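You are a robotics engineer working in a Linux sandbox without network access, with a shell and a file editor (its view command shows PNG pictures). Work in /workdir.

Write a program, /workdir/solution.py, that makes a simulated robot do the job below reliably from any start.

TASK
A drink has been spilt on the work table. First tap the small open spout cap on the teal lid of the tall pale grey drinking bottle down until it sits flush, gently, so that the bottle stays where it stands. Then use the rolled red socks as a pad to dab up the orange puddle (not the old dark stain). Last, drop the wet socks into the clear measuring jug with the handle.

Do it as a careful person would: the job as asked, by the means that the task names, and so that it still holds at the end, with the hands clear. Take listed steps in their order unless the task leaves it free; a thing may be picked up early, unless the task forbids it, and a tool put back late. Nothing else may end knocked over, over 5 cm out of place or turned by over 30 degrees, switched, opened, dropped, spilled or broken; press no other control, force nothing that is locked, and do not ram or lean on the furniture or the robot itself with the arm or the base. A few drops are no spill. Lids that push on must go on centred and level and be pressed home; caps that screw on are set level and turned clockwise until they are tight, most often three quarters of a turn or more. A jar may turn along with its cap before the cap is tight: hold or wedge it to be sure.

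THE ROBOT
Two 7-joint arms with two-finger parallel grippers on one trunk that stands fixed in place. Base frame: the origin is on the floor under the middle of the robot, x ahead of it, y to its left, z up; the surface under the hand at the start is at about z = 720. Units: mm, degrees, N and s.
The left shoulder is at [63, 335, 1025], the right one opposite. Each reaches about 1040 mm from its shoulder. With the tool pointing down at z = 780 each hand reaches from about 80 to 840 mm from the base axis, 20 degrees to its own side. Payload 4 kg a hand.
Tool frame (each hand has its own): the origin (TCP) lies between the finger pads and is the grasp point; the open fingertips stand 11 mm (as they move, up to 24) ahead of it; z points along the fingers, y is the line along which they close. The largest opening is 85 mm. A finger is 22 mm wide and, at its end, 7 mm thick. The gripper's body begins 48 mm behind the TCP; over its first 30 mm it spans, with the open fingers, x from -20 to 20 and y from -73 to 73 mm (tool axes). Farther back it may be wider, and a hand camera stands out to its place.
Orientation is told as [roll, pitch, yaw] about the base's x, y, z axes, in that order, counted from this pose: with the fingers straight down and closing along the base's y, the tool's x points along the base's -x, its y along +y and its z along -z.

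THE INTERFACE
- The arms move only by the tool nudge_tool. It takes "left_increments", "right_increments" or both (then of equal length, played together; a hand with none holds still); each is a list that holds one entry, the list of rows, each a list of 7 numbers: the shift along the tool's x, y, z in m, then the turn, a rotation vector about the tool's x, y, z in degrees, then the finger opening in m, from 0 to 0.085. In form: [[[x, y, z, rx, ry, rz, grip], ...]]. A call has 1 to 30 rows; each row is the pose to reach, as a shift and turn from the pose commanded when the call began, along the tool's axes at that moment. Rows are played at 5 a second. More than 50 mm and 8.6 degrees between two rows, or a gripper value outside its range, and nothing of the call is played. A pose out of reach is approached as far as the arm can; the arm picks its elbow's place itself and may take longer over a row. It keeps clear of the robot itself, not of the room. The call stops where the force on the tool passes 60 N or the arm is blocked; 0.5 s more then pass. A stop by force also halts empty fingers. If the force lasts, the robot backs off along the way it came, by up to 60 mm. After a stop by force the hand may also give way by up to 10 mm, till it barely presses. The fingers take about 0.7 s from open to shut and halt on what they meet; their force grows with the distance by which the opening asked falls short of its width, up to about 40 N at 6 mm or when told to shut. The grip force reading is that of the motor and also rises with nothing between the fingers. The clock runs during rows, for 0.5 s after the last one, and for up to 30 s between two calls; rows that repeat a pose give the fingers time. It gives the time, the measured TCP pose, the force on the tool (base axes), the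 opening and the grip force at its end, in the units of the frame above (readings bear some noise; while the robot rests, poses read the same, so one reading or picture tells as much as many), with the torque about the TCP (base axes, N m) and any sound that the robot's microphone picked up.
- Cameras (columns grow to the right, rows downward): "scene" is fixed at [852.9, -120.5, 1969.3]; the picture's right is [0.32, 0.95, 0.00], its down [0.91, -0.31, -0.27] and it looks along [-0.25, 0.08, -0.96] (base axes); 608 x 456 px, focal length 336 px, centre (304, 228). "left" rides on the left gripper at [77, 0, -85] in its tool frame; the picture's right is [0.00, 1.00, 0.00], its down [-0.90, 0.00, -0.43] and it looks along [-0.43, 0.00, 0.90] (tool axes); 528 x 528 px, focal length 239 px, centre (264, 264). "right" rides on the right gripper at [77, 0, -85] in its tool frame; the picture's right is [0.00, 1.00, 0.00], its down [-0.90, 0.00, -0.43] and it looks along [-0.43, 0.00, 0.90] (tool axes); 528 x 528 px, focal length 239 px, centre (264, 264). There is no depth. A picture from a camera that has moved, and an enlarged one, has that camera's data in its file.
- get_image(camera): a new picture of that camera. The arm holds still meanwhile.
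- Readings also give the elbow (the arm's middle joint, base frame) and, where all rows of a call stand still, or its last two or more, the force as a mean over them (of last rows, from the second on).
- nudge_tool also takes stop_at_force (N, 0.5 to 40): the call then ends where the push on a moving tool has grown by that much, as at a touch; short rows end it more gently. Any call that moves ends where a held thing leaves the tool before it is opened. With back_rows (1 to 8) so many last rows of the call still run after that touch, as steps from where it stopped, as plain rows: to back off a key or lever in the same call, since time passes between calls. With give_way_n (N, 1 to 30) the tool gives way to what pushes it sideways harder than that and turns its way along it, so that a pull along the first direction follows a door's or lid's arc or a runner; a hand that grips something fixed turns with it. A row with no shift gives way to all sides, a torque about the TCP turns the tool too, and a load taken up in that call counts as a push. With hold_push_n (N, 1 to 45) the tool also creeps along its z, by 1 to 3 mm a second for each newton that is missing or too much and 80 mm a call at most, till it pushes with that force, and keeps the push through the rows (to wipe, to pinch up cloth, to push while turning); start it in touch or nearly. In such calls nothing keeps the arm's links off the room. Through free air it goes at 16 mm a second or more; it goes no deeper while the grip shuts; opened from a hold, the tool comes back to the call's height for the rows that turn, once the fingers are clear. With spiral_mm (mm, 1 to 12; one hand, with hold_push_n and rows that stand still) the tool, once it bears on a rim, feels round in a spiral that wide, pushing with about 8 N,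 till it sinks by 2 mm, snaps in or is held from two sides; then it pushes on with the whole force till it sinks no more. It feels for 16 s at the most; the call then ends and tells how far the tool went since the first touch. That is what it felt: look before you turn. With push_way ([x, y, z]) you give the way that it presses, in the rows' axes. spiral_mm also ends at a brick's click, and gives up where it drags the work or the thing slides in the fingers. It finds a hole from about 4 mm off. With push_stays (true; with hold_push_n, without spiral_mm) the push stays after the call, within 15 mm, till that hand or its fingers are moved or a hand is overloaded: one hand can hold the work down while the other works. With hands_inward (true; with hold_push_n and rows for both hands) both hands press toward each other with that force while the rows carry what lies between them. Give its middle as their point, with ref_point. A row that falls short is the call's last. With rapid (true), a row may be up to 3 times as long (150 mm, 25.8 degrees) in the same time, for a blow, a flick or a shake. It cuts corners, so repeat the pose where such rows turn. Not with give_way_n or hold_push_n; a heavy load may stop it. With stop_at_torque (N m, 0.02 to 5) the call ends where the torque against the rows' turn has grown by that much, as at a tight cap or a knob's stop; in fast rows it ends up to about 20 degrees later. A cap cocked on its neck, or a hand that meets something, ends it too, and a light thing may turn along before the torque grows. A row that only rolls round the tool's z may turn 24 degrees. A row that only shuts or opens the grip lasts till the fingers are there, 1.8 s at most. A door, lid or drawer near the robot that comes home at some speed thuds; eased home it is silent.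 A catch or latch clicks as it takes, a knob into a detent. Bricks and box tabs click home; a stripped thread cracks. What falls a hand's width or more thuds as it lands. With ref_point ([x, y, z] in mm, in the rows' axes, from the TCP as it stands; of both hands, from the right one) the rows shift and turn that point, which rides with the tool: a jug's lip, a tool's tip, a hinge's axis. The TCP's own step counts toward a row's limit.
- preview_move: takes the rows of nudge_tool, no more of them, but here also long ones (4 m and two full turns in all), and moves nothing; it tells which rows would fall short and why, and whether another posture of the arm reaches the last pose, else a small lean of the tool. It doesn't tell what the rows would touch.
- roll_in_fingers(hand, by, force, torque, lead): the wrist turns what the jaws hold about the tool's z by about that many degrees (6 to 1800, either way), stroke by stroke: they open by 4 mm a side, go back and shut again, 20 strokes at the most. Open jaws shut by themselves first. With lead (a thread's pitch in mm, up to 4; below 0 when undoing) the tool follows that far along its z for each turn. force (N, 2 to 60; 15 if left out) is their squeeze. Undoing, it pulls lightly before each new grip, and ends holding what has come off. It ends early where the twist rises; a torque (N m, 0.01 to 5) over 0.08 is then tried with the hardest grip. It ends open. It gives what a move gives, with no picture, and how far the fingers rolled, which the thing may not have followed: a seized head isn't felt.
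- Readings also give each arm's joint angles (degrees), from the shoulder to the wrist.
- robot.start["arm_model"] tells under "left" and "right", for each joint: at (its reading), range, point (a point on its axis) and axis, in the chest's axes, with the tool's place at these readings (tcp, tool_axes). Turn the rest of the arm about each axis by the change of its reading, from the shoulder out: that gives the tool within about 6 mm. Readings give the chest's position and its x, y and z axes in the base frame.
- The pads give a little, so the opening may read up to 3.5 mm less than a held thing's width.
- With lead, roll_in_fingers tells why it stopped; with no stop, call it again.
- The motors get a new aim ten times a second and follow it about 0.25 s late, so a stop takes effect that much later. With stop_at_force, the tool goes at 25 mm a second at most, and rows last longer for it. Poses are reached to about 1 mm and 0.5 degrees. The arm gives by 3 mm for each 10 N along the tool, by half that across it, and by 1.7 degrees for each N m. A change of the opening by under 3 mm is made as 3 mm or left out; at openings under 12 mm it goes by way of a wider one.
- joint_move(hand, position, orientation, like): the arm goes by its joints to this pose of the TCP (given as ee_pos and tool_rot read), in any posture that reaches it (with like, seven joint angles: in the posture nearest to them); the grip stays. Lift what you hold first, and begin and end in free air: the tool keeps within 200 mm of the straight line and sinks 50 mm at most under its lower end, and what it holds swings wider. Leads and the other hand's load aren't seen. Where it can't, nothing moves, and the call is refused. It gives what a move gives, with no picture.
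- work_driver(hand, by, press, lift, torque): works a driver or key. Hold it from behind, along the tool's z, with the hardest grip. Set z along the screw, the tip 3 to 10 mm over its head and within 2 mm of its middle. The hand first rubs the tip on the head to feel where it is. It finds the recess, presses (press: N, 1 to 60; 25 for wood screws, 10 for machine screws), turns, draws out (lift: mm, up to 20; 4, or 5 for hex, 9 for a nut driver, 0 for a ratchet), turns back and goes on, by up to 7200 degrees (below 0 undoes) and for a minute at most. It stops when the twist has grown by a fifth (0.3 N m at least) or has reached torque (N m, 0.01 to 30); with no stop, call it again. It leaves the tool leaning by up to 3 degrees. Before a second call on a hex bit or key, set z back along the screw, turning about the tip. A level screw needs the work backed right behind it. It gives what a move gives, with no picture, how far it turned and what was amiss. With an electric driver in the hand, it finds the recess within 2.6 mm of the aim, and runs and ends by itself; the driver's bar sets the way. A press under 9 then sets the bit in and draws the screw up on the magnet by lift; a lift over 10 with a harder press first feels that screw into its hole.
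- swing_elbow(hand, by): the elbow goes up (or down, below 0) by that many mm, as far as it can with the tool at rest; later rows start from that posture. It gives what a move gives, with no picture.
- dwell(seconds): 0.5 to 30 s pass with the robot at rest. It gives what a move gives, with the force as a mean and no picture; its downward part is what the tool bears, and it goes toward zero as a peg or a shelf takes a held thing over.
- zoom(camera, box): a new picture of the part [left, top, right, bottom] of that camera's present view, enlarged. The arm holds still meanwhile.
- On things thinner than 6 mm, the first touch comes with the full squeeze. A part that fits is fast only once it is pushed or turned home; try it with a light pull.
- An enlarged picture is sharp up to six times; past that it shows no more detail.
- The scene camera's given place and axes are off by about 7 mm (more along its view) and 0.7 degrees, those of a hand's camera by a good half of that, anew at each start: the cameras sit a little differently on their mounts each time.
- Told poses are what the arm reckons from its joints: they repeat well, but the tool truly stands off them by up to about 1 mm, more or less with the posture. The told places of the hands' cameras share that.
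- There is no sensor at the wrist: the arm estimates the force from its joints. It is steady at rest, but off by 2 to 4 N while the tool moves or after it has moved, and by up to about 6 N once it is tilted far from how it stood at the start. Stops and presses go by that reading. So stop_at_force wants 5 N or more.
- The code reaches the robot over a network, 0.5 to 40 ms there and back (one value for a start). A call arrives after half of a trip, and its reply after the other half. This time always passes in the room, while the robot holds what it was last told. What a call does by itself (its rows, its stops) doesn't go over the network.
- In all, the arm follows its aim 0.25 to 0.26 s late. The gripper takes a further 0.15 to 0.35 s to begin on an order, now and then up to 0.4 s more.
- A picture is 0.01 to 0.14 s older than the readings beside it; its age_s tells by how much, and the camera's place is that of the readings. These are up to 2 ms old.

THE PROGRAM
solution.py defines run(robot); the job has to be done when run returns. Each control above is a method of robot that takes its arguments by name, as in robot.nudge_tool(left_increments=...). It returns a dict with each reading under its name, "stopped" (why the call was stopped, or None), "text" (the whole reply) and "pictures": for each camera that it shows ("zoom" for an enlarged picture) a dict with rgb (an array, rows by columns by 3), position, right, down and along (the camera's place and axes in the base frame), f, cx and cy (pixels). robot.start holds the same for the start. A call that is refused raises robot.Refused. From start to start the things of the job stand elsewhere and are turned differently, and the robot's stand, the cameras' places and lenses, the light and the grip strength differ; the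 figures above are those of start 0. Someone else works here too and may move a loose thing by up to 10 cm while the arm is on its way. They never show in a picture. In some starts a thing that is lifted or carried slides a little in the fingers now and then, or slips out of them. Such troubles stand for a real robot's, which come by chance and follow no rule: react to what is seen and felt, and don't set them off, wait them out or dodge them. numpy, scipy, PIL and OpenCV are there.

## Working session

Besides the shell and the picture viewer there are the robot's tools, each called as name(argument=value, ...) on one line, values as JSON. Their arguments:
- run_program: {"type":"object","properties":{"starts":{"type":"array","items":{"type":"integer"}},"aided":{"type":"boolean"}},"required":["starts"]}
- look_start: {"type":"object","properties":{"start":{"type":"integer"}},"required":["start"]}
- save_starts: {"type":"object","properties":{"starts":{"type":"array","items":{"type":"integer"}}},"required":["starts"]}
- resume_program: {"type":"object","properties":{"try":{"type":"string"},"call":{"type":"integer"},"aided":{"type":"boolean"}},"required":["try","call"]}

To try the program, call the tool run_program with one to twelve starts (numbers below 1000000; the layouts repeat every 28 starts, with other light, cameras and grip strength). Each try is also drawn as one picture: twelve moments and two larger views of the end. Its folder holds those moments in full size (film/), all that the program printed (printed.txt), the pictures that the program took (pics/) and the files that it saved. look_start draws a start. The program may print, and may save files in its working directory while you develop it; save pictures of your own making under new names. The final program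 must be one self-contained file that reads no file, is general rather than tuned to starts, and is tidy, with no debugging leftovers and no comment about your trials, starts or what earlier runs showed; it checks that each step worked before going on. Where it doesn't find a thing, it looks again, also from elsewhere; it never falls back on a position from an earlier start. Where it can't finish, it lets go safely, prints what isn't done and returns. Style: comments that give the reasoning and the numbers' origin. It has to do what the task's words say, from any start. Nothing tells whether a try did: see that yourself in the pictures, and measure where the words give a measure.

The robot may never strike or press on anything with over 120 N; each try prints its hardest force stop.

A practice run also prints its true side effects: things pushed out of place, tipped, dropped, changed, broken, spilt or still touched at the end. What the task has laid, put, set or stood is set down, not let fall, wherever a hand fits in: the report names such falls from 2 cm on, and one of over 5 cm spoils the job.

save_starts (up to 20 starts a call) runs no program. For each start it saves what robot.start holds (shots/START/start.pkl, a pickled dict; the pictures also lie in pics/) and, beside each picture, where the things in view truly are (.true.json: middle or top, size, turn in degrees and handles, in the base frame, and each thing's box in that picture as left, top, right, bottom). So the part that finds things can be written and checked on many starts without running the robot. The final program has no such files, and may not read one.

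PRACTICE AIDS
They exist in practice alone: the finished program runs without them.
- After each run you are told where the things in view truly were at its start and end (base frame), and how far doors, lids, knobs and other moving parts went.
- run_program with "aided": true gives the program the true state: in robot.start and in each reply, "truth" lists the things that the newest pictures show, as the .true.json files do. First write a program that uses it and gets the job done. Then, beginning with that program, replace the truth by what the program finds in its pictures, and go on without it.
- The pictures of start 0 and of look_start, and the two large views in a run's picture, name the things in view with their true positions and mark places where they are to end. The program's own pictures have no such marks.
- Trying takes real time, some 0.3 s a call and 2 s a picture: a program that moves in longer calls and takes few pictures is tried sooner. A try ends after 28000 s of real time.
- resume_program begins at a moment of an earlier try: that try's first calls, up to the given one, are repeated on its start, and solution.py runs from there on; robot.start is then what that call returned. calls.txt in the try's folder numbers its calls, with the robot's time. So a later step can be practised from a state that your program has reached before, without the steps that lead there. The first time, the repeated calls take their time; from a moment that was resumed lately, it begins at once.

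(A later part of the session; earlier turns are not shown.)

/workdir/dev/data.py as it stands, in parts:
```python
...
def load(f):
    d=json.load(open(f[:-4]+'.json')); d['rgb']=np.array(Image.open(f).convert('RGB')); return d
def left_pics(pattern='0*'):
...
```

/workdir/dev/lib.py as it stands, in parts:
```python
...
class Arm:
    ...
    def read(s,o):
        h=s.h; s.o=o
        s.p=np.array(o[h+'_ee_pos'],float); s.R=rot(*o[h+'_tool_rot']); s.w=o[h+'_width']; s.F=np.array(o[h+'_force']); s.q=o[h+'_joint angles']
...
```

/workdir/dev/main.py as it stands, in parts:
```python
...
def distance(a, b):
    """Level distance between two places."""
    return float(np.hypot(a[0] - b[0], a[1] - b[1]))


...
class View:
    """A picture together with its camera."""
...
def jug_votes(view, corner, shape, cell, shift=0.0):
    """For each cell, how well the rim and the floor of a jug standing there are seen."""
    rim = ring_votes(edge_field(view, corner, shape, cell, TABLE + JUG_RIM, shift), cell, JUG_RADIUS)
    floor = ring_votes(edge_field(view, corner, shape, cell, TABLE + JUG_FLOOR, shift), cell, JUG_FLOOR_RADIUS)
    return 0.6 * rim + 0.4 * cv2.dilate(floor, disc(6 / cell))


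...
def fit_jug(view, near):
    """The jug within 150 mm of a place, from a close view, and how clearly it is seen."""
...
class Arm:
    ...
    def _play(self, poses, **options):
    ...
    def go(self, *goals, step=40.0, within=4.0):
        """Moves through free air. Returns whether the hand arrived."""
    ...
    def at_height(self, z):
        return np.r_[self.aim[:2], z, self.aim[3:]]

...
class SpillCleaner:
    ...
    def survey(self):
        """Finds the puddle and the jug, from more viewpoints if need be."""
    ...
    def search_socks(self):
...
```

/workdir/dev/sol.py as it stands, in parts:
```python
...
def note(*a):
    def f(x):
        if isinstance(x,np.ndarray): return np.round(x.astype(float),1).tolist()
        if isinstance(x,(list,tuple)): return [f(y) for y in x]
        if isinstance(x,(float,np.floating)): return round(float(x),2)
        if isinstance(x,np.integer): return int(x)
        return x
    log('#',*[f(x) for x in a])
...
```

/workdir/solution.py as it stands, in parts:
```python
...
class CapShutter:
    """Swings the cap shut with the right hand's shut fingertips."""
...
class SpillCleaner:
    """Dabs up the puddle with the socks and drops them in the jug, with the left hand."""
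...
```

```bash
cd /workdir && sed -n 380,760p dev/main.py
```

```text
    return None if best is None else (best.xy, best.length / 2)


def wet_points(view, xy, radius):
    """Points of the table, within the radius, on which a close view shows the drink."""
    # Most of the view is table. Its mottling adds 0.1 to its saturation, the drink 0.35.
    mask = orange(view, np.median(view.hsv()[1]) + 0.13)
    mask = cv2.morphologyEx(mask.astype(np.uint8), cv2.MORPH_OPEN, disc(5))
    points = view.on_level(np.argwhere(mask)[:, ::-1], TABLE)
    return points[np.linalg.norm(points - xy, axis=1) < radius]


# ---------------------------------------------------------------- finding the jug

def edge_field(view, corner, shape, cell, z, shift=0.0):
    """Edge directions in the picture as redrawn on a level grid at the height z.

    A cell holds the doubled angle of its gradient as a complex number. Its size
    nears 1 at any clean edge, so the jug's faint lines count as much as bold ones.
    """
    grid = np.stack(np.meshgrid(*map(np.arange, shape), indexing="ij"), -1) * cell + corner
    pixels = view.pixels(np.dstack([grid, np.full(shape, z)]), [0, 0, shift]).astype(np.float32)
    inside = view.inside(pixels)
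    if not inside.any():
        return np.zeros(shape, complex)
    level = cv2.remap(np.log(view.rgb.astype(np.float32) + 12), pixels[..., 0], pixels[..., 1],
                      cv2.INTER_LINEAR, borderMode=cv2.BORDER_REPLICATE)
    # Brightness, and blue against yellow: clear plastic greys the table behind it.
    channels = np.dstack([level.mean(2), 2 * level[..., 2] - level[..., 0] - level[..., 1]])
    gx, gy = np.gradient(cv2.GaussianBlur(channels, (0, 0), 0.7), axis=(0, 1))
    real, imaginary, energy = (cv2.GaussianBlur(term.sum(2), (0, 0), 1)
                               for term in (gx * gx - gy * gy, 2 * gx * gy, gx * gx + gy * gy))
    return (real + 1j * imaginary) * inside / (energy + np.median(energy[inside]) + 1e-9)


def ring_votes(field, cell, radius):
    """For each cell, how much of a circle round it runs along edges (1 at most)."""
    reach = int(radius / cell) + 4
    x, y = np.mgrid[-reach:reach + 1, -reach:reach + 1] * cell
    weight = np.exp(-0.5 * ((np.hypot(x, y) - radius) / 1.2) ** 2)
    kernel = weight / weight.sum() * np.exp(2j * np.arctan2(y, x))
    return sum(cv2.filter2D(part(field).astype(np.float32), -1, part(kernel).astype(np.float32),
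                            borderType=cv2.BORDER_CONSTANT) for part in (np.real, np.imag))


def jug_votes(view, corner, shape, cell, shift=0.0):
    """For each cell, how well the rim and the floor of a jug standing there are seen."""
    rim = ring_votes(edge_field(view, corner, shape, cell, TABLE + JUG_RIM, shift), cell, JUG_RADIUS)
    floor = ring_votes(edge_field(view, corner, shape, cell, TABLE + JUG_FLOOR, shift), cell, JUG_FLOOR_RADIUS)
    return 0.6 * rim + 0.4 * cv2.dilate(floor, disc(6 / cell))


def jug_places(views, count=3):
    """The likeliest places of the jug within the left arm's reach."""
    corner, shape, cell = np.array([100.0, -300.0]), (400, 650), 2.0
    # Each view's votes are widened by what its camera may be off.
    votes = sum(cv2.dilate(jug_votes(view, corner, shape, cell), disc(22 / cell)) for view in views)
    votes = cv2.GaussianBlur(votes, (0, 0), 2)
    places = []
    for _ in range(count):
        row, column = np.unravel_index(votes.argmax(), shape)
        places.append(corner + cell * np.array([row, column]))
        note("jug place", places[-1], votes.max())
        cv2.circle(votes, (int(column), int(row)), int(JUG_RADIUS / cell), -1, -1)
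    return places


def line_votes(field, corner, cell, line):
    """How much of a polyline runs along edges."""
    shares = np.linspace(0, 1, 8)[:, None, None]
    steps = np.diff(line, axis=0)
    cells = np.round((line[:-1] + shares * steps - corner) / cell).astype(int)
    cells = np.clip(cells, 0, np.array(field.shape) - 1)
    along = np.exp(2j * np.arctan2(steps[:, 1], steps[:, 0]))
    return -np.mean(np.real(field[cells[..., 0], cells[..., 1]] / along))


def fit_jug(view, near):
    """The jug within 150 mm of a place, from a close view, and how clearly it is seen."""
    cell, shape = 1.25, (420, 420)
    corner = near - cell * np.array(shape) / 2
    # The camera may sit some 10 mm off along its view, which scales the rings.
    best = (-1.0, None, 0.0)
    for shift in (-12, -6, 0, 6, 12):
        votes = jug_votes(view, corner, shape, cell, shift)
        peak = np.array(np.unravel_index(votes.argmax(), shape))
        if votes.max() > best[0]:
            best = (float(votes.max()), corner + cell * peak, shift)
    clearness, xy, shift = best

    # The handle is a 20 mm strip; the pouring lip stands out 11 mm opposite it.
    rim = edge_field(view, corner, shape, cell, TABLE + JUG_RIM, shift)
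    strip = edge_field(view, corner, shape, cell, TABLE + JUG_HANDLE, shift)

    def handle_votes(way):
        lip = xy + np.array([[61, 66, 70, 66, 61]]).T * unit(way + 180 + np.array([-22, -12, 0, 12, 22]))
        sides = [xy + np.outer([64, 80, 96], unit(way)) + side * unit(way + 90) for side in (-10, 10)]
        return line_votes(rim, corner, cell, lip) + np.mean([line_votes(strip, corner, cell, s) for s in sides])

    ways = np.arange(0, 360, 2)
    votes = [handle_votes(way) for way in ways]
    note("jug", xy, clearness, shift, ways[np.argmax(votes)], max(votes))
    return Jug(xy, float(ways[np.argmax(votes)])), clearness


def jug_clearance(pose, jug):
    """The least distance between the jug and the hand, as it sinks to this pose."""
    points = HAND @ tool_axes(pose).T + pose[:3]
    points = points[points[:, 2] < TABLE + JUG_RIM + 15, :2] - jug.xy
    if not len(points):
        return np.inf
    # Circles along the handle's line stand for the lip, the body and the handle.
    circles = ((-50, 21), (0, JUG_RADIUS + 1), (72, 13), (JUG_HANDLE_OUT - 11, 13))
    return min(np.linalg.norm(points - out * unit(jug.handle), axis=1).min() - radius
               for out, radius in circles)


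# ---------------------------------------------------------------- the arms

class Arm:
    """One arm, moved to poses in the base frame."""

    def __init__(self, robot, side):
        self.robot, self.side = robot, side
        self.aim = np.zeros(6)  # the commanded pose, from which the rows count
        self._read(robot.start)
        self.aim = self.pose.copy()
        self.opening = min(self.width, OPEN)
        self.holding = False

    def _read(self, reply):
        self.pose = np.r_[reply[self.side + "_ee_pos"], reply[self.side + "_tool_rot"]].astype(float)
        # Angles are kept unwrapped, so that the wrist turns back the way it came.
        self.pose[3:] = self.aim[3:] + wrap(self.pose[3:] - self.aim[3:])
        self.width = reply[self.side + "_width"]
        self.force = float(np.linalg.norm(reply[self.side + "_force"]))

    def _play(self, poses, **options):
        for first in range(0, len(poses), 30):
            batch = poses[first:first + 30]
            axes = tool_axes(self.aim)
            rows = [np.r_[axes.T @ (pose[:3] - self.aim[:3]) / 1000,
                          Rotation.from_matrix(axes.T @ tool_axes(pose)).as_rotvec(degrees=True),
                          self.opening / 1000].tolist() for pose in batch]
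            reply = self.robot.nudge_tool(**{self.side + "_increments": [rows]}, **options)
            self.aim = batch[-1].copy()
            self._read(reply)
            if reply["stopped"] or "hold_push_n" in options:
                self.aim = self.pose.copy()
            if self.holding and self.width < 15:
                self.holding = False
                raise Slipped
            if reply["stopped"]:
                break
        return reply

    def move(self, *goals, step=40.0, **options):
        """Goes through the goals in straight lines, by at most step mm and 7 degrees a row."""
        poses, last = [], self.aim
        for goal in np.array(goals, float):
            change = goal - last
            count = int(max(np.linalg.norm(change[:3]) / step, np.abs(change[3:]).sum() / 7)) + 1
            poses += [last + change * (i + 1) / count for i in range(count)]
            last = goal
        return self._play(poses, **options)

    def go(self, *goals, step=40.0, within=4.0):
        """Moves through free air. Returns whether the hand arrived."""
        for _ in range(3):
            self.move(*goals, step=step)
            miss = np.abs(self.pose - goals[-1])
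            if np.linalg.norm(miss[:3]) < within and miss[3:].max() < within / 2:
                return True
            self.aim, goals = self.pose.copy(), goals[-1:]
            # The force reading errs by 6 N at most: with more, something is in the way.
            if self.force > 8:
                break
        return False

    def take_posture(self, pose, joints):
        """Goes to a high pose by the joints, so that the wrist starts out unwound."""
        try:
            reply = self.robot.joint_move(hand=self.side, position=pose[:3].tolist(),
                                          orientation=wrap(pose[3:]).tolist(), like=joints)
        except self.robot.Refused:
            note("refused")
            self.go(pose)
            return
        self.aim = pose.copy()
        self._read(reply)
        self.aim = self.pose.copy()

    def at_height(self, z):
        return np.r_[self.aim[:2], z, self.aim[3:]]

    def grip(self, opening):
        self.opening = opening
        self._play([self.aim] * 4)

    def push(self, force, seconds):
        """Bears with this force on what the hand touches below it."""
        down = tool_axes(self.aim).T @ [0.0, 0.0, -1.0]
        self._play([self.aim] * int(5 * seconds), hold_push_n=force, push_way=down.tolist())

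    def reaches(self, pose):
        wrist = pose[:3] - WRIST_BACK * tool_axes(pose)[:, 2]
        return WRIST_REACH[0] < np.linalg.norm(wrist - SHOULDER[self.side]) < WRIST_REACH[1]

    def look(self):
        return photograph(self.robot, self.side)

    def zoom(self, view, point, radius):
        """An enlarged picture of what lies round a point of the present view."""
        half = np.clip(radius / view.scale(point), 30, view.size.min() / 2 - 1)
        middle = np.clip(view.pixels(point), half, view.size - half)
        box = [int(edge) for edge in np.r_[middle - half, middle + half]]
        return View(self.robot.zoom(camera=self.side, box=box)["pictures"]["zoom"])


def photograph(robot, camera):
    return View(robot.get_image(camera=camera)["pictures"][camera])


# ---------------------------------------------------------------- step 1: the cap

class CapShutter:
    """Swings the cap shut with the right hand's shut fingertips."""

    # The fingers point 30 degrees under level, the camera on top: the bottle may
    # stand too far off for a hand that points down, and the cap's face stays in
    # front of the fingertips all the way from upright to flat.
    PITCH = 60.0
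    HIGH = TABLE + 420.0  # the open cap reaches 330 mm over the table
    PARKED = np.array([600.0, SHOULDER["right"][1], HIGH + 20])
    FLUSH = 4.0           # degrees; the cap's catch holds it 7 degrees ajar until it clicks

    def __init__(self, robot, arm):
        self.robot, self.arm = robot, arm

    def run(self):
        self.arm.take_posture(self.pose(self.PARKED, 0.0), [0, -2, 0, 116, 0, 6, 0])
        self.arm.opening = 0.0
        bottle = self.search()
        presses = 0
        for _ in range(8):
            # Each press is firmer than the last; the catch takes about 5 N.
            pressed, clicked = self.shut(bottle, force=8.0 + 3.0 * presses)
            presses += pressed
            bottle = self.inspect(bottle.xy, bottle if pressed else None) or self.search()
            if pressed and bottle.angle < self.FLUSH * (2 if clicked else 1):
                return
        raise Failed("the cap does not sit flush")

    def pose(self, position, way):
        return np.r_[position, 0.0, self.PITCH, way - 180.0]

    def park(self):
        """Draws back in front of the shoulder, clear of the left arm and of the view."""
        self.arm.go(self.arm.at_height(max(self.arm.aim[2], self.HIGH)), self.pose(self.PARKED, 0.0))

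    def search(self):
        for way in (None, 0.0, -25.0, 25.0):
            if way is None:
                view = photograph(self.robot, "scene")
            else:
                self.park()
                self.arm.go(self.pose(self.arm.aim[:3] + [0, 0, 100], way))
                view = self.arm.look()
            for place in lid_places(view)[:3]:
                bottle = self.inspect(place) or self.inspect(place)
                if bottle:
                    return bottle
        raise Failed("the bottle was not found")

    def close_view(self, near):
        """An enlarged view of the lid and its rough place, or None; it may have been moved."""
        view = self.arm.look()
        places = [place for place in lid_places(view) if distance(place, near) < 200]
        if not places:
            return None
        return self.arm.zoom(view, np.r_[places[0], LID_LEVEL], 95), places[0]

    def inspect(self, near, known=None):
        """Measures the bottle from two sides, 30 degrees apart."""
        way = bearing(near - SHOULDER["right"][:2])
        views = []
        for aside, height in ((140.0, -10.0), (0.0, 0.0)):
            xy = near - 230 * unit(way) + aside * unit(way + 90)
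            self.arm.go(self.pose(np.r_[xy, self.HIGH + height - 40], way))
            seen = self.close_view(near)
            if seen is None:
                return None
            views.append(seen[0])
        return fit_bottle(views, seen[1], known)

    def touching(self, bottle, angle, gap=0.0):
        """The pose that puts the fingertips' edge on the cap's face at this angle."""
        reach = bearing(bottle.xy - SHOULDER["right"][:2])
        pose = self.pose(np.zeros(3), reach + np.clip(wrap(bottle.heading - reach), -30, 30))
        axes = tool_axes(pose)
        along, _, out = turn(pitch=-angle, yaw=bottle.heading).T
        hinge = turn(yaw=bottle.heading) @ HINGE + np.r_[bottle.xy, TABLE]
        # Far from the hinge the push is small and cannot tip the bottle. The
        # touch ends over the bottle's middle, where the table takes the press.
        lever = np.interp(angle, [10, 80], [47, 40])
        edge = TIP_HALF * abs(out @ axes[:, 0]) + 7 * abs(out @ axes[:, 1])
        pose[:3] = hinge + lever * along + (CAP_TOP + edge + gap) * out - TIP_AHEAD * axes[:, 2]
        return pose

    def still_there(self, bottle):
        """Only the cap's place is compared: from close by, the fingers hide part of the lid."""
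        seen = self.close_view(bottle.xy)
        again = seen and fit_bottle([seen[0]], seen[1], bottle)
        if not again:
            return False
        shift = self.touching(again, again.angle) - self.touching(bottle, bottle.angle)
        note("still", shift[:3])
        return np.linalg.norm(shift[:3]) < 15

    def shut(self, bottle, force):
        """Follows the cap down its arc and presses it home. Returns (pressed, clicked)."""
        first = max(bottle.angle + 5, 14)
        ready = self.touching(bottle, first, gap=30)
        arc = [self.touching(bottle, angle) for angle in np.arange(12, first + 5, 5)[::-1]]
        if abs(wrap(bottle.heading - (ready[5] + 180))) > 100 or not all(map(self.arm.reaches, arc)):
            raise Failed("the cap's outer face is out of reach")
        back = ready.copy()
        back[:3] += np.r_[-50 * unit(ready[5] + 180), 30]
        for pose in (back, ready):
            if not self.arm.go(pose, step=25):
                raise Failed("the hand does not get to the cap")
            if not self.still_there(bottle):
                self.arm.go(back)
                return False, False
        replies = [self.arm.move(*arc, step=5, stop_at_force=7)]
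        if not replies[0]["stopped"]:
            # The last bit goes straight down, so that it drags the bottle nowhere.
            # Aiming under the shut cap's face lets the arm's give build up the force.
            shut = self.touching(bottle, 0.0)[2]
            replies.append(self.arm.move(self.arm.at_height(shut - force), step=2, stop_at_force=force))
            self.arm.move(self.arm.at_height(shut + 40), step=15)
        else:
            self.arm.go(back, step=15)
        return True, any("click" in reply["text"] for reply in replies)


# ---------------------------------------------------------------- steps 2 and 3: the socks

class SpillCleaner:
    """Dabs up the puddle with the socks and drops them in the jug, with the left hand."""

    # The hand works at a yaw near 180 degrees, the middle of its last joint's range.
    SURVEYS = ([520, 320, 1150, 0, 0, 180], [450, 150, 1150, 0, 0, 120], [450, 500, 1150, 0, 0, 240])
    ABOVE_JUG = TABLE + JUG_RIM + 85.0  # held socks clear the rim by 45 mm
    CARRY = TABLE + 100.0               # they clear low things, and a slip is a short fall
    LOWEST = TABLE + TIP_AHEAD + 3.0    # the fingertips stay off the table
    HOP = 40.0                          # between dabs; a roll that slides does not drag
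    PAD = (64.0, 20.0)                  # the middle of the roll's underside, along and across
    GAP = 15.0                          # room kept from the jug

    def __init__(self, robot, arm):
        self.robot, self.arm = robot, arm
        self.jug = self.puddle = self.socks = self.picked = None
        self.dry = False

    def get_ready(self):
        self.arm.take_posture(np.array(self.SURVEYS[0], float), [0, 20, 0, 62, 0, 97, 0])

    def stand_by(self, number=0):
        self.travel(np.array(self.SURVEYS[number], float))

    def travel(self, goal):
        """Goes to a pose over the top of the jug."""
        high = self.ABOVE_JUG
        step = 25 if self.arm.holding else 40
        way = [self.arm.at_height(high)] if self.arm.aim[2] < high - 5 else []
        if goal[2] < high - 5:
            way.append(np.r_[goal[:2], high, goal[3:]])
        return self.arm.go(*way, goal, step=step)

    def carry(self, goal):
```

```bash
cd /workdir && sed -n 760,1200p dev/main.py; cat dev/tail.py; cat dev/mk.sh; cat dev/sum.sh
```

```text
    def carry(self, goal):
        """Goes to a low pose, straight if that keeps clear of the jug."""
        start = self.arm.at_height(max(self.arm.aim[2], goal[2]))
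        if min(jug_clearance(pose, self.jug) for pose in np.linspace(start, goal, 20)) < self.GAP:
            return self.travel(goal)
        return self.arm.go(start, goal, step=25)

    def viewing(self, xy, z, yaw, ahead):
        """The pose that puts a place so far ahead of the point under the camera."""
        return np.r_[xy + (CAMERA_OUT - ahead) * unit(yaw), z, 0.0, 0.0, yaw]

    # -- searching

    def survey(self):
        """Finds the puddle and the jug, from more viewpoints if need be."""
        views = [View(self.robot.start["pictures"]["left"])]
        for number in range(len(self.SURVEYS)):
            if self.puddle and self.jug:
                return
            self.stand_by(number)
            fresh = [self.arm.look(), photograph(self.robot, "scene")]
            views += fresh
            self.puddle = self.puddle or find_puddle(views)
            if self.jug is None:
                self.jug = self.search_jug(fresh)
        if not (self.puddle and self.jug):
            raise Failed("the %s was not found" % ("jug" if self.puddle else "puddle"))

    def search_jug(self, views):
        for place in jug_places(views):
            jug = self.inspect_jug(place)
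            if jug:
                return jug
        return None

    def inspect_jug(self, near):
        """Measures the jug from above, following it if it is not where it was seen."""
        for yaw in (180.0, 180.0, 220.0):
            pose = self.viewing(near, TABLE + 290, yaw, ahead=20)
            if not self.arm.reaches(pose):
                return None
            self.travel(pose)
            jug, clearness = fit_jug(self.arm.look(), near)
            # The jug gives 0.7 to 0.85 here, other round things under 0.4.
            if clearness < 0.55:
                return None
            if distance(jug.xy, near) < 30:
                return jug
            near = jug.xy
        return None

    def search_socks(self):
        socks = find_socks(self.arm.look())
        for number in range(len(self.SURVEYS)):
            if socks is None:
                self.stand_by(number)
                socks = find_socks(self.arm.look()) or find_socks(photograph(self.robot, "scene"))
        if socks is None:
            raise Failed("the socks were not found")
        return socks

    def in_jug(self, socks):
        return distance(socks.centre, self.jug.xy) < JUG_RADIUS - 20

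    # -- picking up

    def best_pose(self, poses, room, needs=lambda pose: [pose]):
        """Of some poses, the one in reach that clears the jug and leans and turns least.

        Clearance counts up to room. needs gives the poses that a choice brings with it.
        """
        def clearance(pose):
            return min(jug_clearance(needed, self.jug) for needed in needs(pose))

        def merit(pose):
            # The last joint is in the middle of its range when the camera is farthest out.
            twist = abs(pose[5] - 180 - bearing(pose[:2] - SHOULDER["left"][:2]))
            if twist > 155 or not self.arm.reaches(pose):
                return -np.inf
            turning = twist + abs(pose[5] - self.arm.aim[5]) / 2
            return min(clearance(pose), room) - 0.5 * abs(pose[3]) - 0.3 * abs(pose[4]) - 0.03 * turning

        pose = max(poses, key=merit)
        note("pose", pose, merit(pose), clearance(pose))
        if merit(pose) == -np.inf or clearance(pose) < 0:
            raise Failed("there is no room for the hand")
        return pose

    def grasp_pose(self, socks):
        """Across the roll, just over its middle, so that it stands out under the fingertips."""
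        yaws = range(30, 331, 30) if socks.upright else socks.yaw + np.array([-180, 0, 180])
        over = 15.0 if socks.upright else 8.0
        poses = [np.r_[socks.centre + [0, 0, over], roll, pitch, yaw] for yaw in yaws
                 for roll in (0, -8, 8, -15, 15) for pitch in (0, -12, 12, -25, 25)]
        return self.best_pose(poses, room=2 * self.GAP)

    def pick_up(self):
        socks = self.socks or self.search_socks()
        self.socks = None
        for _ in range(8):
            if self.in_jug(socks):
                raise Failed("the socks lie in the jug too early")
            grasp = self.grasp_pose(socks)
            self.arm.opening = OPEN
            self.travel(np.r_[grasp[:2], self.ABOVE_JUG - 30, grasp[3:]])
            seen = find_socks(self.arm.look(), socks.centre)
            if seen is None or not self.same(seen, socks, 25):
                socks = seen or self.search_socks()
                continue
            # A last look from just over the roll, where nothing has been touched yet.
            socks, grasp = seen, self.grasp_pose(seen)
            self.carry(grasp + [0, 0, 60, 0, 0, 0])
            seen = find_socks(self.arm.look(), socks.centre)
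            if seen is not None and not self.same(seen, socks, 10):
                socks = seen
                continue
            self.arm.move(grasp, step=5, stop_at_force=7)
            if self.arm.pose[2] < grasp[2] + 8:
                self.arm.grip(0.0)
                # The full grip squeezes the roll to about 40 mm.
                if 28 < self.arm.width < 65:
                    self.arm.holding, self.picked = True, grasp
                    self.arm.go(self.arm.at_height(self.CARRY), step=15)
                    return
                self.arm.grip(OPEN)
            self.arm.go(self.arm.at_height(self.ABOVE_JUG))
            socks = self.search_socks()
        raise Failed("the socks could not be picked up")

    @staticmethod
    def same(one, other, within):
        turned = abs(wrap(2 * (one.yaw - other.yaw))) / 2
        return (distance(one.centre, other.centre) < within and one.upright == other.upright
                and (one.upright or turned < within))

    # -- dabbing

    def puddle_viewpoints(self, yaw):
        """Two poses from which the puddle shows past the end of the held roll."""
        return [self.viewing(self.puddle[0], self.CARRY, yaw, ahead=-12),
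                self.viewing(self.puddle[0], self.CARRY + 50, yaw, ahead=-30)]

    def still_wet(self, yaw):
        """The points that are wet. A lamp's reflection can hide a drop from one viewpoint only."""
        xy, radius = self.puddle
        for pose in self.puddle_viewpoints(yaw):
            self.carry(pose)
            view = self.arm.zoom(self.arm.look(), np.r_[xy, TABLE], radius + 40)
            wet = wet_points(view, xy, radius + 30)
            note("wet", len(wet), wet.min(0) if len(wet) else None, wet.max(0) if len(wet) else None)
            if len(wet):
                break
        return wet

    def spots(self, wet, yaw):
        """Places for the pad's middle, in strips, that together cover the wet points."""
        axes = unit(np.array([yaw, yaw + 90.0]))
        groups = [wet @ axes.T]
        for axis in (1, 0):
            pieces = []
            for group in groups:
                offsets = group[:, axis] - group[:, axis].min()
                count = int(offsets.max() / self.PAD[axis]) + 1
                index = (offsets * count / (offsets.max() + 1e-6)).astype(int)
                pieces += [group[index == i] for i in np.unique(index)]
            groups = pieces
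        return [(group.min(0) + group.max(0)) / 2 @ axes for group in groups]

    def press(self, pose):
        """One dab: straight down, a light press while the pad soaks, straight up."""
        above = pose + [0, 0, self.HOP, 0, 0, 0]
        self.arm.go(above, step=20)
        self.arm.move(self.arm.at_height(self.LOWEST), step=5, stop_at_force=6)
        self.arm.push(5.0, seconds=1.4)
        # An early touch means that the roll has slid towards the fingertips. It
        # rests on the table now, so it is let go and taken anew before it can fall.
        if self.arm.pose[2] > pose[2] + 18:
            self.arm.holding = False
            self.arm.grip(OPEN)
            raise Slipped
        self.arm.go(above, step=15)

    def dab(self):
        # The hand keeps the height and lean of its grasp, so the roll lies flat.
        poses = [np.r_[self.puddle[0], self.picked[2:5], yaw] for yaw in range(30, 331, 15)]
        level = self.best_pose(poses, room=5 * self.GAP,
                               needs=lambda pose: [pose, *self.puddle_viewpoints(pose[5])])
        for _ in range(8):
            wet = self.still_wet(level[5])
            if not len(wet):
                self.dry = True
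                return
            for spot in self.spots(wet, level[5]):
                self.press(np.r_[spot, level[2:]])
        raise Failed("some of the puddle is left")

    # -- dropping

    def jug_offset(self):
        """How far the jug's middle lies from the held roll's, or None if no jug is below."""
        view = self.arm.look()
        jug, clearness = fit_jug(view, self.jug.xy)
        # The roll and the fingers hide part of the jug, which still gives over 0.4.
        if clearness < 0.3:
            return None
        self.jug = self.jug._replace(xy=jug.xy)
        # Roll and jug are seen by the same camera, so its error drops out between them.
        roll = self.arm.pose[:3] + tool_axes(self.arm.pose) @ held_socks(view, self.arm.pose)
        return jug.xy - roll[:2]

    def drop(self):
        over = np.r_[self.jug.xy, self.ABOVE_JUG, 0.0, 0.0, self.arm.aim[5]]
        for _ in range(8):
            self.travel(over)
            offset = self.jug_offset()
            if offset is None:
                self.jug = self.inspect_jug(self.jug.xy)
                self.survey()
                over[:2], over[5] = self.jug.xy, self.arm.aim[5]
                continue
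            over[:2] += offset
            if np.linalg.norm(offset) > 20:
                continue
            # The roll goes half in. Deeper, the fingers' links would wedge in the jug as they open.
            release = TABLE + JUG_RIM
            self.arm.go(over, step=25)
            self.arm.move(self.arm.at_height(release), step=5, stop_at_force=6)
            offset = self.jug_offset()
            note("offset", offset)
            if self.arm.pose[2] < release + 6 and offset is not None and np.linalg.norm(offset) < 15:
                self.arm.holding = False
                self.arm.grip(2 * ROLL_RADIUS + 12)
                self.arm.go(over, step=15)
                return
        raise Failed("the socks do not go into the jug")

    def run(self):
        self.survey()
        for _ in range(8):
            try:
                self.pick_up()
                if not self.dry:
                    self.dab()
                self.drop()
            except Slipped:
                self.arm.go(self.arm.at_height(max(self.arm.aim[2], self.ABOVE_JUG)))
            self.socks = self.search_socks()
            if self.dry and self.in_jug(self.socks):
                return
        raise Failed("the socks are not in the jug")

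    def let_go(self):
        """Sets held socks down where they lay."""
        if self.arm.holding:
            try:
                self.travel(np.r_[self.picked[:2], self.CARRY, self.picked[3:]])
                self.arm.move(self.arm.at_height(self.LOWEST), step=5, stop_at_force=6)
            except Slipped:
                pass
            self.arm.holding = False
            self.arm.grip(OPEN)


def run(robot):
    shutter = CapShutter(robot, Arm(robot, "right"))
    cleaner = SpillCleaner(robot, Arm(robot, "left"))
    steps = ["shutting the cap", "dabbing up the puddle", "dropping the socks in the jug"]
    try:
        cleaner.get_ready()
        shutter.run()
        del steps[0]
        shutter.park()
        cleaner.run()
        print("Done: the cap is shut, the puddle is dabbed up and the socks are in the jug.")
    except (Failed, robot.Refused) as reason:
        print("Not done: %s (%s)." % (", ".join(steps[cleaner.dry:]), reason))
        cleaner.let_go()
        shutter.park()
    cleaner.stand_by()


_log=open('log.txt','w',buffering=1)
def log(*a): print(*a,file=_log)
def note(*a):
    def f(x):
        if isinstance(x,np.ndarray): return np.round(x.astype(float),1).tolist()
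        if isinstance(x,(list,tuple)): return [f(y) for y in x]
        if isinstance(x,(float,np.floating)): return round(float(x),2)
        if isinstance(x,np.integer): return int(x)
        return x
    log('#',*[f(x) for x in a])
class Spy:
    def __init__(s,r): s.r=r; s.start=r.start; s.Refused=r.Refused; s.n=0; s.last={}
    def __getattr__(s,name):
        def call(**k):
            o=getattr(s.r,name)(**k); s.n+=1
            if name=='nudge_tool':
                h='left' if 'left_increments' in k else 'right'
                ex=[l for l in o['text'].split('\n') if not l.startswith(('clock','left_','right_','chest','left joints','right joints'))]
                log(s.n,h[0],o['clock'],len(k[h+'_increments'][0]),o[h+'_ee_pos'],o[h+'_tool_rot'],'F',o[h+'_force'],'w',o[h+'_width'],'q',[int(q) for q in o[h+'_joint angles']],{a:b for a,b in k.items() if 'incr' not in a and a!='push_way'} or '',' | '.join(e[:110] for e in ex))
            elif name=='joint_move': log(s.n,name,k['hand'],o['clock'],o[k['hand']+'_ee_pos'],o[k['hand']+'_tool_rot'],o[k['hand']+'_joint angles'],o['stopped'])
            else: log(s.n,name,k.get('camera'))
            if name!='zoom':
              for t in o.get('truth') or []:
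                if t['name'] in('rolled socks','measuring jug','water bottle','spout cap'):
                    v=[t['centre'],t.get('yaw'),t.get('tilt'),t.get('now')]
                    if t['name']=='measuring jug': v[0]=np.round(np.array(v[0][:2])-11.5*unit(t['yaw']),0).tolist()
                    if name=='get_image' and s.last.get(t['name'])!=v: log('   T',t['name'],*[x for x in v if x is not None]); s.last[t['name']]=v
            return o
        return call
_run=run
def run(robot): _run(Spy(robot))
cd /workdir; cat dev/main.py dev/tail.py > solution.py; cp solution.py dev/sol.py
for d in "$@"; do echo -n "== ${d##*_} "; grep -E '^# (wet|jug \[|pose|still|offset|refused)|out of reach|blocked|thud|left the|leaves' $d/log.txt | sed -E 's/^# wet ([0-9]+).*/w\1/; s/^# jug \[.*\] ([0-9.]+) .*/j\1/; s/^# pose \[[^,]*,[^,]*,[^,]*, (.*)\] [-0-9.]+ /p[\1]/; s/([0-9]{2}|,|\[|-)([0-9]?)\.[0-9]+/\1\2/g; s/, /,/g; s/# //; s/^[0-9]+ [lr] .* q \[[^]]*\]//' | cut -c1-70 | tr '\n' ' ' | cut -c1-600; echo -n ' W'; grep -oE ' w [0-9]+' $d/log.txt | awk '{w=$2; if(w-l>3||l-w>3){printf " %d",w;l=w}}'; echo -n ' Fmax '; grep -oE 'F \[[^]]*\]' $d/log.txt | tr -d 'F[],' | awk '{f=sqrt($1*$1+$2*$2+$3*$3); if(f>m)m=f}END{printf "%.0f\n",m}'; done
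```

```bash
cd /workdir && for s in 23 25; do echo "=== $s"; grep -n -B6 -A8 -E 'left the|leaves' runs/020_start$s/log.txt | cut -c1-330; done
```

```text
=== 23
61-# socks [[0.96, [[299.3, 107.1, 749.7], 139.66, False]]]
62-# pose [299.3, 107.1, 757.7, 0.0, 0.0, 139.7] 29.89 132.7
63-38 l 53.8 6 [300.0, 107.5, 816.8] [-0.3, -0.2, 139.9] F [-0.4, -0.3, 0.9] w 85.2 q [29, 27, -17, 126, 16, 29, -19]  
64-39 get_image left
65-# socks [[0.96, [[300.2, 107.4, 750.5], 139.19, False]]]
66-40 l 57.0 13 [300.0, 107.6, 756.1] [-0.3, -0.2, 139.9] F [0.1, -1.0, 0.1] w 85.2 q [35, 36, -10, 128, 21, 17, -24] {'stop_at_force': 7} 
67:41 l 59.0 4 [299.9, 107.7, 759.3] [-0.2, -0.1, 139.9] F [1.5, 0.1, 2.1] w 41.5 q [35, 35, -10, 128, 21, 17, -23]  stopped in row 4 (left hand): the held thing left the tool; the commanded pose is now the measured one
68-42 l 60.5 5 [299.9, 108.0, 819.9] [-0.3, 0.1, 139.8] F [0.2, -1.3, -0.6] w 39.5 q [29, 26, -17, 126, 16, 29, -19]  
69-# pose [552.7, 107.1, 757.7, 0.0, 0.0, 150.0] 74.7 121.65
70-43 l 63.3 9 [476.1, 151.7, 819.0] [0.2, 0.1, 150.1] F [-0.3, -0.7, 0.1] w 38.8 q [12, 37, -15, 102, 13, 41, -5]  
71-44 get_image left
72-   T rolled socks [479.0, 150.0, 808.0] -30.0 13
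73-45 zoom left
74-# wet 55029 [511.0, 63.2] [583.3, 146.7]
75-46 l 64.8 5 [557.3, 136.4, 796.1] [0.2, 0.0, 150.1] F [-0.4, -1.0, 0.5] w 38.8 q [12, 47, -14, 86, 13, 48, -1]  
=== 25
55-# socks [[0.94, [[382.0, 155.3, 746.6], 116.91, False]]]
56-# pose [382.0, 155.3, 754.6, 0.0, 0.0, 116.9] 28.95 159.17
57-36 l 55.5 6 [381.3, 155.2, 814.0] [0.3, -0.1, 116.7] F [0.3, -1.5, 1.4] w 85.2 q [18, 30, -13, 119, 12, 32, 22]  
58-37 get_image left
59-# socks [[0.91, [[381.5, 156.5, 743.4], 117.43, False]]]
60-38 l 58.8 13 [381.4, 156.0, 753.6] [0.3, -0.1, 116.7] F [0.1, -0.3, 0.5] w 85.2 q [21, 38, -9, 121, 15, 21, 19] {'stop_at_force': 7} 
61:39 l 60.4 4 [381.2, 155.7, 754.9] [0.0, -0.2, 117.1] F [-0.4, -0.9, 3.2] w 47.2 q [21, 38, -9, 121, 15, 21, 19]  stopped in row 2 (left hand): the held thing left the tool; the commanded pose is now the measured one
62-40 l 62.0 5 [381.4, 155.5, 819.4] [0.0, 0.0, 117.0] F [0.4, 0.4, 0.9] w 39.2 q [18, 29, -13, 119, 12, 32, 22]  
63-# pose [498.5, 110.4, 754.6, 0.0, 0.0, 150.0] 74.43 163.69
64-41 l 63.7 6 [421.2, 154.7, 819.6] [-0.3, -0.2, 149.7] F [0.3, 1.5, 0.5] w 39.2 q [22, 31, -4, 112, 4, 35, 0]  
65-42 get_image left
66-   T rolled socks [428.0, 151.0, 813.0] -30.0 0
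67-43 zoom left
68-# wet 43916 [456.9, 73.6] [523.1, 150.2]
69-44 l 65.3 5 [498.7, 140.4, 793.6] [0.2, -0.1, 150.1] F [0.3, -0.2, 1.6] w 39.2 q [20, 41, -4, 98, 4, 40, 3]  
```

```bash
cd /workdir && tail -32 runs/020_start27/log.txt | cut -c1-260; ls runs/020_start27/pics | tail -8
```

```text
71 l 109.6 11 [505.5, 123.4, 761.6] [0.3, -0.1, 164.6] F [-1.3, -2.9, 0.0] w 37.6 q [13, 47, -18, 96, 20, 39, -26] {'stop_at_force': 6} stopped in row 10 (left hand): the force on the tool changed by as much as was asked; the commanded pose now l
72 l 111.5 7 [505.8, 123.3, 761.3] [0.3, -0.2, 164.6] F [-2.0, -2.4, 4.6] w 37.6 q [13, 47, -18, 96, 20, 39, -26] {'hold_push_n': 5.0} 
73 l 112.6 3 [505.0, 123.2, 794.9] [-0.1, 0.4, 165.1] F [-0.3, -2.9, -1.8] w 37.6 q [12, 43, -19, 96, 19, 43, -26]  
74 l 114.5 6 [399.8, 181.4, 816.3] [-0.1, 0.4, 165.1] F [-2.3, -2.0, -1.1] w 37.6 q [9, 30, -19, 118, 18, 33, -27]  
75 get_image left
   T rolled socks [393.0, 183.0, 805.0] 165.0 14
76 zoom left
# wet 0 None None
77 l 115.9 4 [382.8, 186.1, 866.2] [-0.2, 0.5, 165.1] F [-1.6, -2.5, -1.3] w 37.6 q [6, 23, -23, 118, 14, 40, -23]  
78 get_image left
   T rolled socks [376.0, 187.0, 855.0] 165.0 14
79 zoom left
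# wet 0 None None
80 l 119.7 16 [316.8, 455.1, 945.8] [0.0, 0.4, 165.2] F [1.4, -2.0, -3.0] w 37.6 q [-32, 4, -6, 122, 0, 52, 40]  
81 l 120.4 1 [320.6, 455.3, 950.4] [-0.2, -0.1, 165.1] F [1.0, -2.3, -1.8] w 37.6 q [-31, 4, -6, 121, 1, 54, 39]  
82 get_image left
   T rolled socks [314.0, 457.0, 940.0] 165.0 14
# jug [319.8, 454.2] 0.47 0 194 0.65
# held [6.3, -1.6, -12.0, 25.8, 0.4] 0.84
83 l 121.8 1 [312.8, 454.6, 950.1] [-0.2, -0.1, 165.2] F [0.2, -2.8, -1.3] w 37.6 q [-32, 3, -6, 122, 0, 53, 40]  
84 l 125.9 18 [312.1, 454.3, 865.0] [-0.2, -0.2, 165.1] F [-0.1, -2.9, -1.6] w 37.6 q [-34, 14, -9, 131, 4, 34, 36] {'stop_at_force': 6} 
85 get_image left
   T rolled socks [305.0, 456.0, 855.0] 165.0 14
# jug [318.5, 454.2] 0.41 0 174 0.82
# held [-3.5, -0.9, 9.1, 5.0, 0.6] 0.92
# offset [9.5, -1.9]
86 l 128.5 4 [312.5, 454.5, 865.4] [-0.2, -0.1, 165.1] F [0.1, -2.7, -0.9] w 64.0 q [-34, 14, -9, 130, 4, 34, 36]  
87 l 130.2 6 [312.4, 454.5, 950.8] [-0.3, 0.0, 165.1] F [1.0, -1.3, -1.0] w 64.0 q [-35, 3, -10, 122, 1, 53, 39]  
88 get_image left
   T rolled socks [314.0, 457.0, 754.0] 152.0 1
# socks [[0.94, [[321.9, 459.5, 751.3], 151.23, False]]]
89 l 132.4 8 [521.0, 319.1, 1149.5] [-0.4, -0.3, 179.8] F [-0.7, -2.2, -0.7] w 64.0 q [-8, 22, -17, 60, 6, 98, -6]  
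096_zoom.json
096_zoom.png
100_left.json
100_left.png
103_left.json
103_left.png
107_left.json
107_left.png
```

```bash
cd /workdir && grep -h -E 'left the tool' runs/*/log.txt | sed -E 's/q \[[^]]*\]//' | cut -c1-230 | head -40; cat dev/data.py; cat dev/t_held.py | head -40
```

```text
35 l 50.2 4 [280.2, 145.9, 759.3] [0.0, -0.1, 61.5] F [0.4, -0.8, 3.6] w 45.2   stopped in row 4 (left hand): the held thing left the tool; the commanded pose is now the measured one
37 l 52.3 4 [454.2, 304.5, 757.0] [0.0, -0.2, -169.3] F [-3.2, -1.0, 2.3] w 45.2   stopped in row 4 (left hand): the held thing left the tool; the commanded pose is now the measured one
41 l 59.0 4 [299.9, 107.7, 759.3] [-0.2, -0.1, 139.9] F [1.5, 0.1, 2.1] w 41.5   stopped in row 4 (left hand): the held thing left the tool; the commanded pose is now the measured one
39 l 60.4 4 [381.2, 155.7, 754.9] [0.0, -0.2, 117.1] F [-0.4, -0.9, 3.2] w 47.2   stopped in row 2 (left hand): the held thing left the tool; the commanded pose is now the measured one
78 l 116.7 17 [360.6, 369.3, 947.8] [0.2, 0.0, 149.9] F [-1.3, 0.1, 0.7] w 18.8   heard: thud | stopped in row 11 (left hand): the held thing left the tool; the commanded pose is now the measured one
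import sys,glob,re,json,os
sys.path.insert(0,'/workdir/dev'); os.chdir('/tmp')
import numpy as np, sol, cv2
from PIL import Image
def load(f):
    d=json.load(open(f[:-4]+'.json')); d['rgb']=np.array(Image.open(f).convert('RGB')); return d
def left_pics(pattern='0*'):
    out=[]
    for run in sorted(glob.glob('/workdir/runs/'+pattern)):
        if not os.path.exists(run+'/log.txt'): continue
        L=open(run+'/log.txt').read().split('\n'); pics=[p for p in sorted(glob.glob(run+'/pics/*_left.png')) if not os.path.basename(p).startswith('000')]
        k=-1; pose=None; w=85; T=None; J=None
        for i,l in enumerate(L):
            m=re.match(r'\d+ l \S+ \d+ (\[.*?\]) (\[.*?\]) F .* w (\S+)',l)
            if m: pose=np.r_[eval(m[1]),eval(m[2])]; w=float(m[3])
            if 'get_image' in l:
                j=i+1
                while j<len(L) and L[j].startswith('   T'):
                    m=re.match(r'   T rolled socks (\[.*?\]) (\S+)',L[j])
                    if m: T=np.r_[eval(m[1]),float(m[2])]
                    m=re.match(r'   T measuring jug (\[.*?\]) (\S+)',L[j])
                    if m: J=np.r_[eval(m[1]),float(m[2])]
                    j+=1
            if 'get_image left' in l:
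                k+=1
                if k<len(pics) and pose is not None and T is not None: out.append(dict(f=pics[k],pose=pose,w=w,T=T,J=J))
    return out
import sys,glob,re,json,os
sys.path.insert(0,'/workdir/dev'); os.chdir('/tmp')
import numpy as np, sol
from PIL import Image
from scipy.spatial.transform import Rotation
sol.note=lambda *a:None
def load(f):
    d=json.load(open(f[:-4]+'.json')); d['rgb']=np.array(Image.open(f).convert('RGB')); return d
for run in sys.argv[1:]:
    run='/workdir/'+run
    L=open(run+'/log.txt').read().split('\n'); pics=sorted(glob.glob(run+'/pics/*_left.png'))
    pics=[p for p in pics if not os.path.basename(p).startswith('000')]
    k=-1; pose=None; w=85; T=None
    for i,l in enumerate(L):
        m=re.match(r'\d+ l \S+ \d+ (\[.*?\]) (\[.*?\]) F .* w (\S+)',l)
        if m: pose=np.r_[eval(m[1]),eval(m[2])]; w=float(m[3])
        if 'get_image left' in l:
            k+=1
            m=re.match(r'   T rolled socks (\[.*?\])',L[i+1])
            if m and w<50:
                v=sol.View(load(pics[k])); h=sol.held_socks(v,pose)
                t=sol.tool_axes(pose).T@(np.array(eval(m[1]))-pose[:3])
                print(run[-10:],os.path.basename(pics[k]),'true',t.round(),'fit',h and (h[0].round(),round(h[1])))
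```

```bash
cd /workdir && cat > dev/t_rel.py <<'E'
from data import *
sol.note=lambda *a:None
from multiprocessing import Pool
def one(d):
    v=sol.View(load(d['f'])); near=d['pose'][:2]
    cell, shape = 1.25, (420, 420); corner = near - cell*np.array(shape)/2
    V=np.max([sol.jug_votes(v,corner,shape,cell,s) for s in (-12,-6,0,6,12)],0)
    x,y=np.mgrid[:420,:420]*cell; r=np.hypot(x+corner[0]-near[0],y+corner[1]-near[1])
    over=d['J'] is not None and sol.distance(d['J'][:2],near)<30
    return over,d['pose'][2],V[r<25].max(),V[r>=40].max(),d['f'][14:]
D=[d for d in left_pics('0*') if d['w']<50 and d['pose'][2]>850]
R=Pool(8).map(one,D)
for name,sel in (('rel',lambda r:r[0] and r[1]<900),('above',lambda r:r[0] and 900<r[1]<960),('neg',lambda r:not r[0] and r[1]<900),('neghigh',lambda r:not r[0] and r[1]>900)):
    S=[r for r in R if sel(r)]
    if not S: continue
    a=np.array([r[2:4] for r in S]); print(name,len(S),'near',np.percentile(a[:,0],[0,10,50,90,100]).round(2),'far',np.percentile(a[:,1],[0,10,50,90,100]).round(2),'margin',(a[:,0]-a[:,1]).min().round(2))
    if name in('rel','above'):
        for r in sorted(S,key=lambda r:r[2]-r[3])[:4]: print('  ',r)
E
cd dev && python3 t_rel.py
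```

```text
rel 9 near [0.31 0.34 0.38 0.43 0.44] far [0.19 0.2  0.21 0.29 0.32] margin 0.07
   (True, np.float64(863.7), np.float32(0.30889177), np.float32(0.23402897), '020_start14/pics/092_left.png')
   (True, np.float64(861.9), np.float32(0.37918016), np.float32(0.27975464), '020_start20/pics/097_left.png')
   (True, np.float64(864.9), np.float32(0.4392297), np.float32(0.32064897), '020_start26/pics/114_left.png')
   (True, np.float64(862.8), np.float32(0.3518928), np.float32(0.2110606), '020_start25/pics/099_left.png')
above 26 near [0.42 0.44 0.46 0.51 0.63] far [0.23 0.26 0.28 0.32 0.37] margin 0.09
   (True, np.float64(946.8), np.float32(0.45711827), np.float32(0.3709913), '012_start7/pics/095_left.png')
   (True, np.float64(949.0), np.float32(0.41691005), np.float32(0.32193017), '019_start13/pics/098_left.png')
   (True, np.float64(948.8), np.float32(0.43501997), np.float32(0.3003157), '019_start3/pics/106_left.png')
   (True, np.float64(947.0), np.float32(0.46750364), np.float32(0.32526252), '012_start6/pics/098_left.png')
neg 25 near [0.04 0.06 0.07 0.11 0.13] far [0.18 0.2  0.22 0.25 0.28] margin -0.21
neghigh 16 near [0.01 0.03 0.05 0.09 0.15] far [0.68 0.69 0.71 0.73 0.74] margin -0.72
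```

```bash
cd /workdir && python3 - <<'E'
import re
p='dev/main.py'; s=open(p).read()
def rep(a,b):
    global s
    assert s.count(a)==1,(s.count(a),a)
    s=s.replace(a,b)
rep('''def fit_jug(view, near):
    """The jug within 150 mm of a place, from a close view, and how clearly it is seen."""
    cell, shape = 1.25, (420, 420)
    corner = near - cell * np.array(shape) / 2
''','''def fit_jug(view, near, trust=0.0):
    """The jug round about a place, from a close view, and how clearly it is seen.

    trust is added to the votes within 15 mm of that place.
    """
    cell, shape = 1.25, (420, 420)
    corner = near - cell * np.array(shape) / 2
    favour = trust * (cell * np.hypot(*(np.indices(shape) - shape[0] / 2)) < 15)
''')
rep('''        votes = jug_votes(view, corner, shape, cell, shift)
        peak''','''        votes = jug_votes(view, corner, shape, cell, shift) + favour
        peak''')
rep('''        jug, clearness = fit_jug(view, self.jug.xy)
        # The roll and the fingers hide part of the jug, which still gives over 0.4.
        if clearness < 0.3:
            return None
''','''        # Half hidden by the roll and the fingers, the jug gives 0.3 to 0.5, and stray
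        # edges up to 0.3. So a faint ring counts only where the jug was last seen.
        jug, clearness = fit_jug(view, self.jug.xy, trust=0.12)
        if clearness < 0.35:
            return None
''')
rep('''        self.opening = opening
        self._play([self.aim] * 4)
''','''        self.opening = opening
        # A soft thing that shifts between the pads can end the call before they have closed.
        if self._play([self.aim] * 4)["stopped"]:
            self._play([self.aim] * 4)
''')
rep('''                self.arm.go(self.arm.at_height(max(self.arm.aim[2], self.ABOVE_JUG)))
            self.socks = self.search_socks()
''','''                self.arm.go(self.arm.at_height(max(self.arm.aim[2], self.ABOVE_JUG)))
                self.survey()
            self.socks = self.search_socks()
''')
rep('''        except self.robot.Refused:
            note("refused")
''','''        except self.robot.Refused:
''')
open(p,'w').write(s)
E
sh dev/mk.sh; python3 -m pyflakes dev/main.py 2>&1 | grep -v "undefined name 'note'" | head; cat dev/t_start.py | head -50
```

```text
python3.13: No module named pyflakes
import sys,time; sys.path.insert(0,'/workdir/dev')
from lib import tru,jugaxis,pickle,np
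import sol
N=sol.note; sol.note=lambda *a:None
for s in range(56):
    d=pickle.load(open(f'/workdir/shots/{s}/start.pkl','rb')); t=tru(s); C=np.array(t['spout cap']['centre'])
    V={n:sol.View(c) for n,c in d['pictures'].items()}
    t0=time.time()
    lp=[(p-C[:2]-[38,0]).round().tolist() for p in sol.lid_places(V['scene'])]
    S=t['rolled socks']; so=[]
    for n in('left','scene'):
        k=sol.find_socks(V[n]); so.append(None if k is None else ((k.centre-S['centre']).round().tolist(),round(sol.wrap(2*(k.yaw-S['yaw']))/2),'UP' if k.upright else ''))
    p=sol.find_puddle([V['left'],V['scene']])
    print(s,lp,so,None if p is None else ((p[0]-C[:2]-[-362,299]).round().tolist(),round(p[1])),round(time.time()-t0,1))
```

```bash
cd /workdir && (cd dev && python3 t_start.py | awk 'NR<=56' | cut -c1-150 | grep -n -E 'None.*None|\[\]|None [0-9.]+$' | head -20); cat >> solution.py <<'E'

_drop=SpillCleaner.drop
def drop(self):
    if not getattr(self,'inj',0):
        self.inj=1; k=int(self.jug.xy[0])%2
        self.jug=self.jug._replace(xy=self.jug.xy+([65,-60] if k else [-30,25])); note('inject jug',k)
    _drop(self)
SpillCleaner.drop=drop
_shut=CapShutter.shut
def shut(self,b,force):
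    if not getattr(self,'inj',0):
        self.inj=1; k=int(b.xy[0])%2
        b=b._replace(xy=b.xy+([-50,60] if k else [10,-35])); note('inject bottle',k)
    return _shut(self,b,force)
CapShutter.shut=shut
E
```

```text
8:7 [[10.0, 13.0]] [([-6.0, -0.0, -0.0], 0, ''), ([16.0, 5.0, -2.0], 1, '')] None 0.2
12:11 [[10.0, -3.0]] [([-6.0, -0.0, 0.0], 1, ''), ([23.0, -14.0, -2.0], -1, '')] None 0.2
41:40 [[-18.0, 16.0]] [([7.0, -7.0, 0.0], -1, ''), ([-5.0, 19.0, -2.0], -3, '')] None 0.2
```

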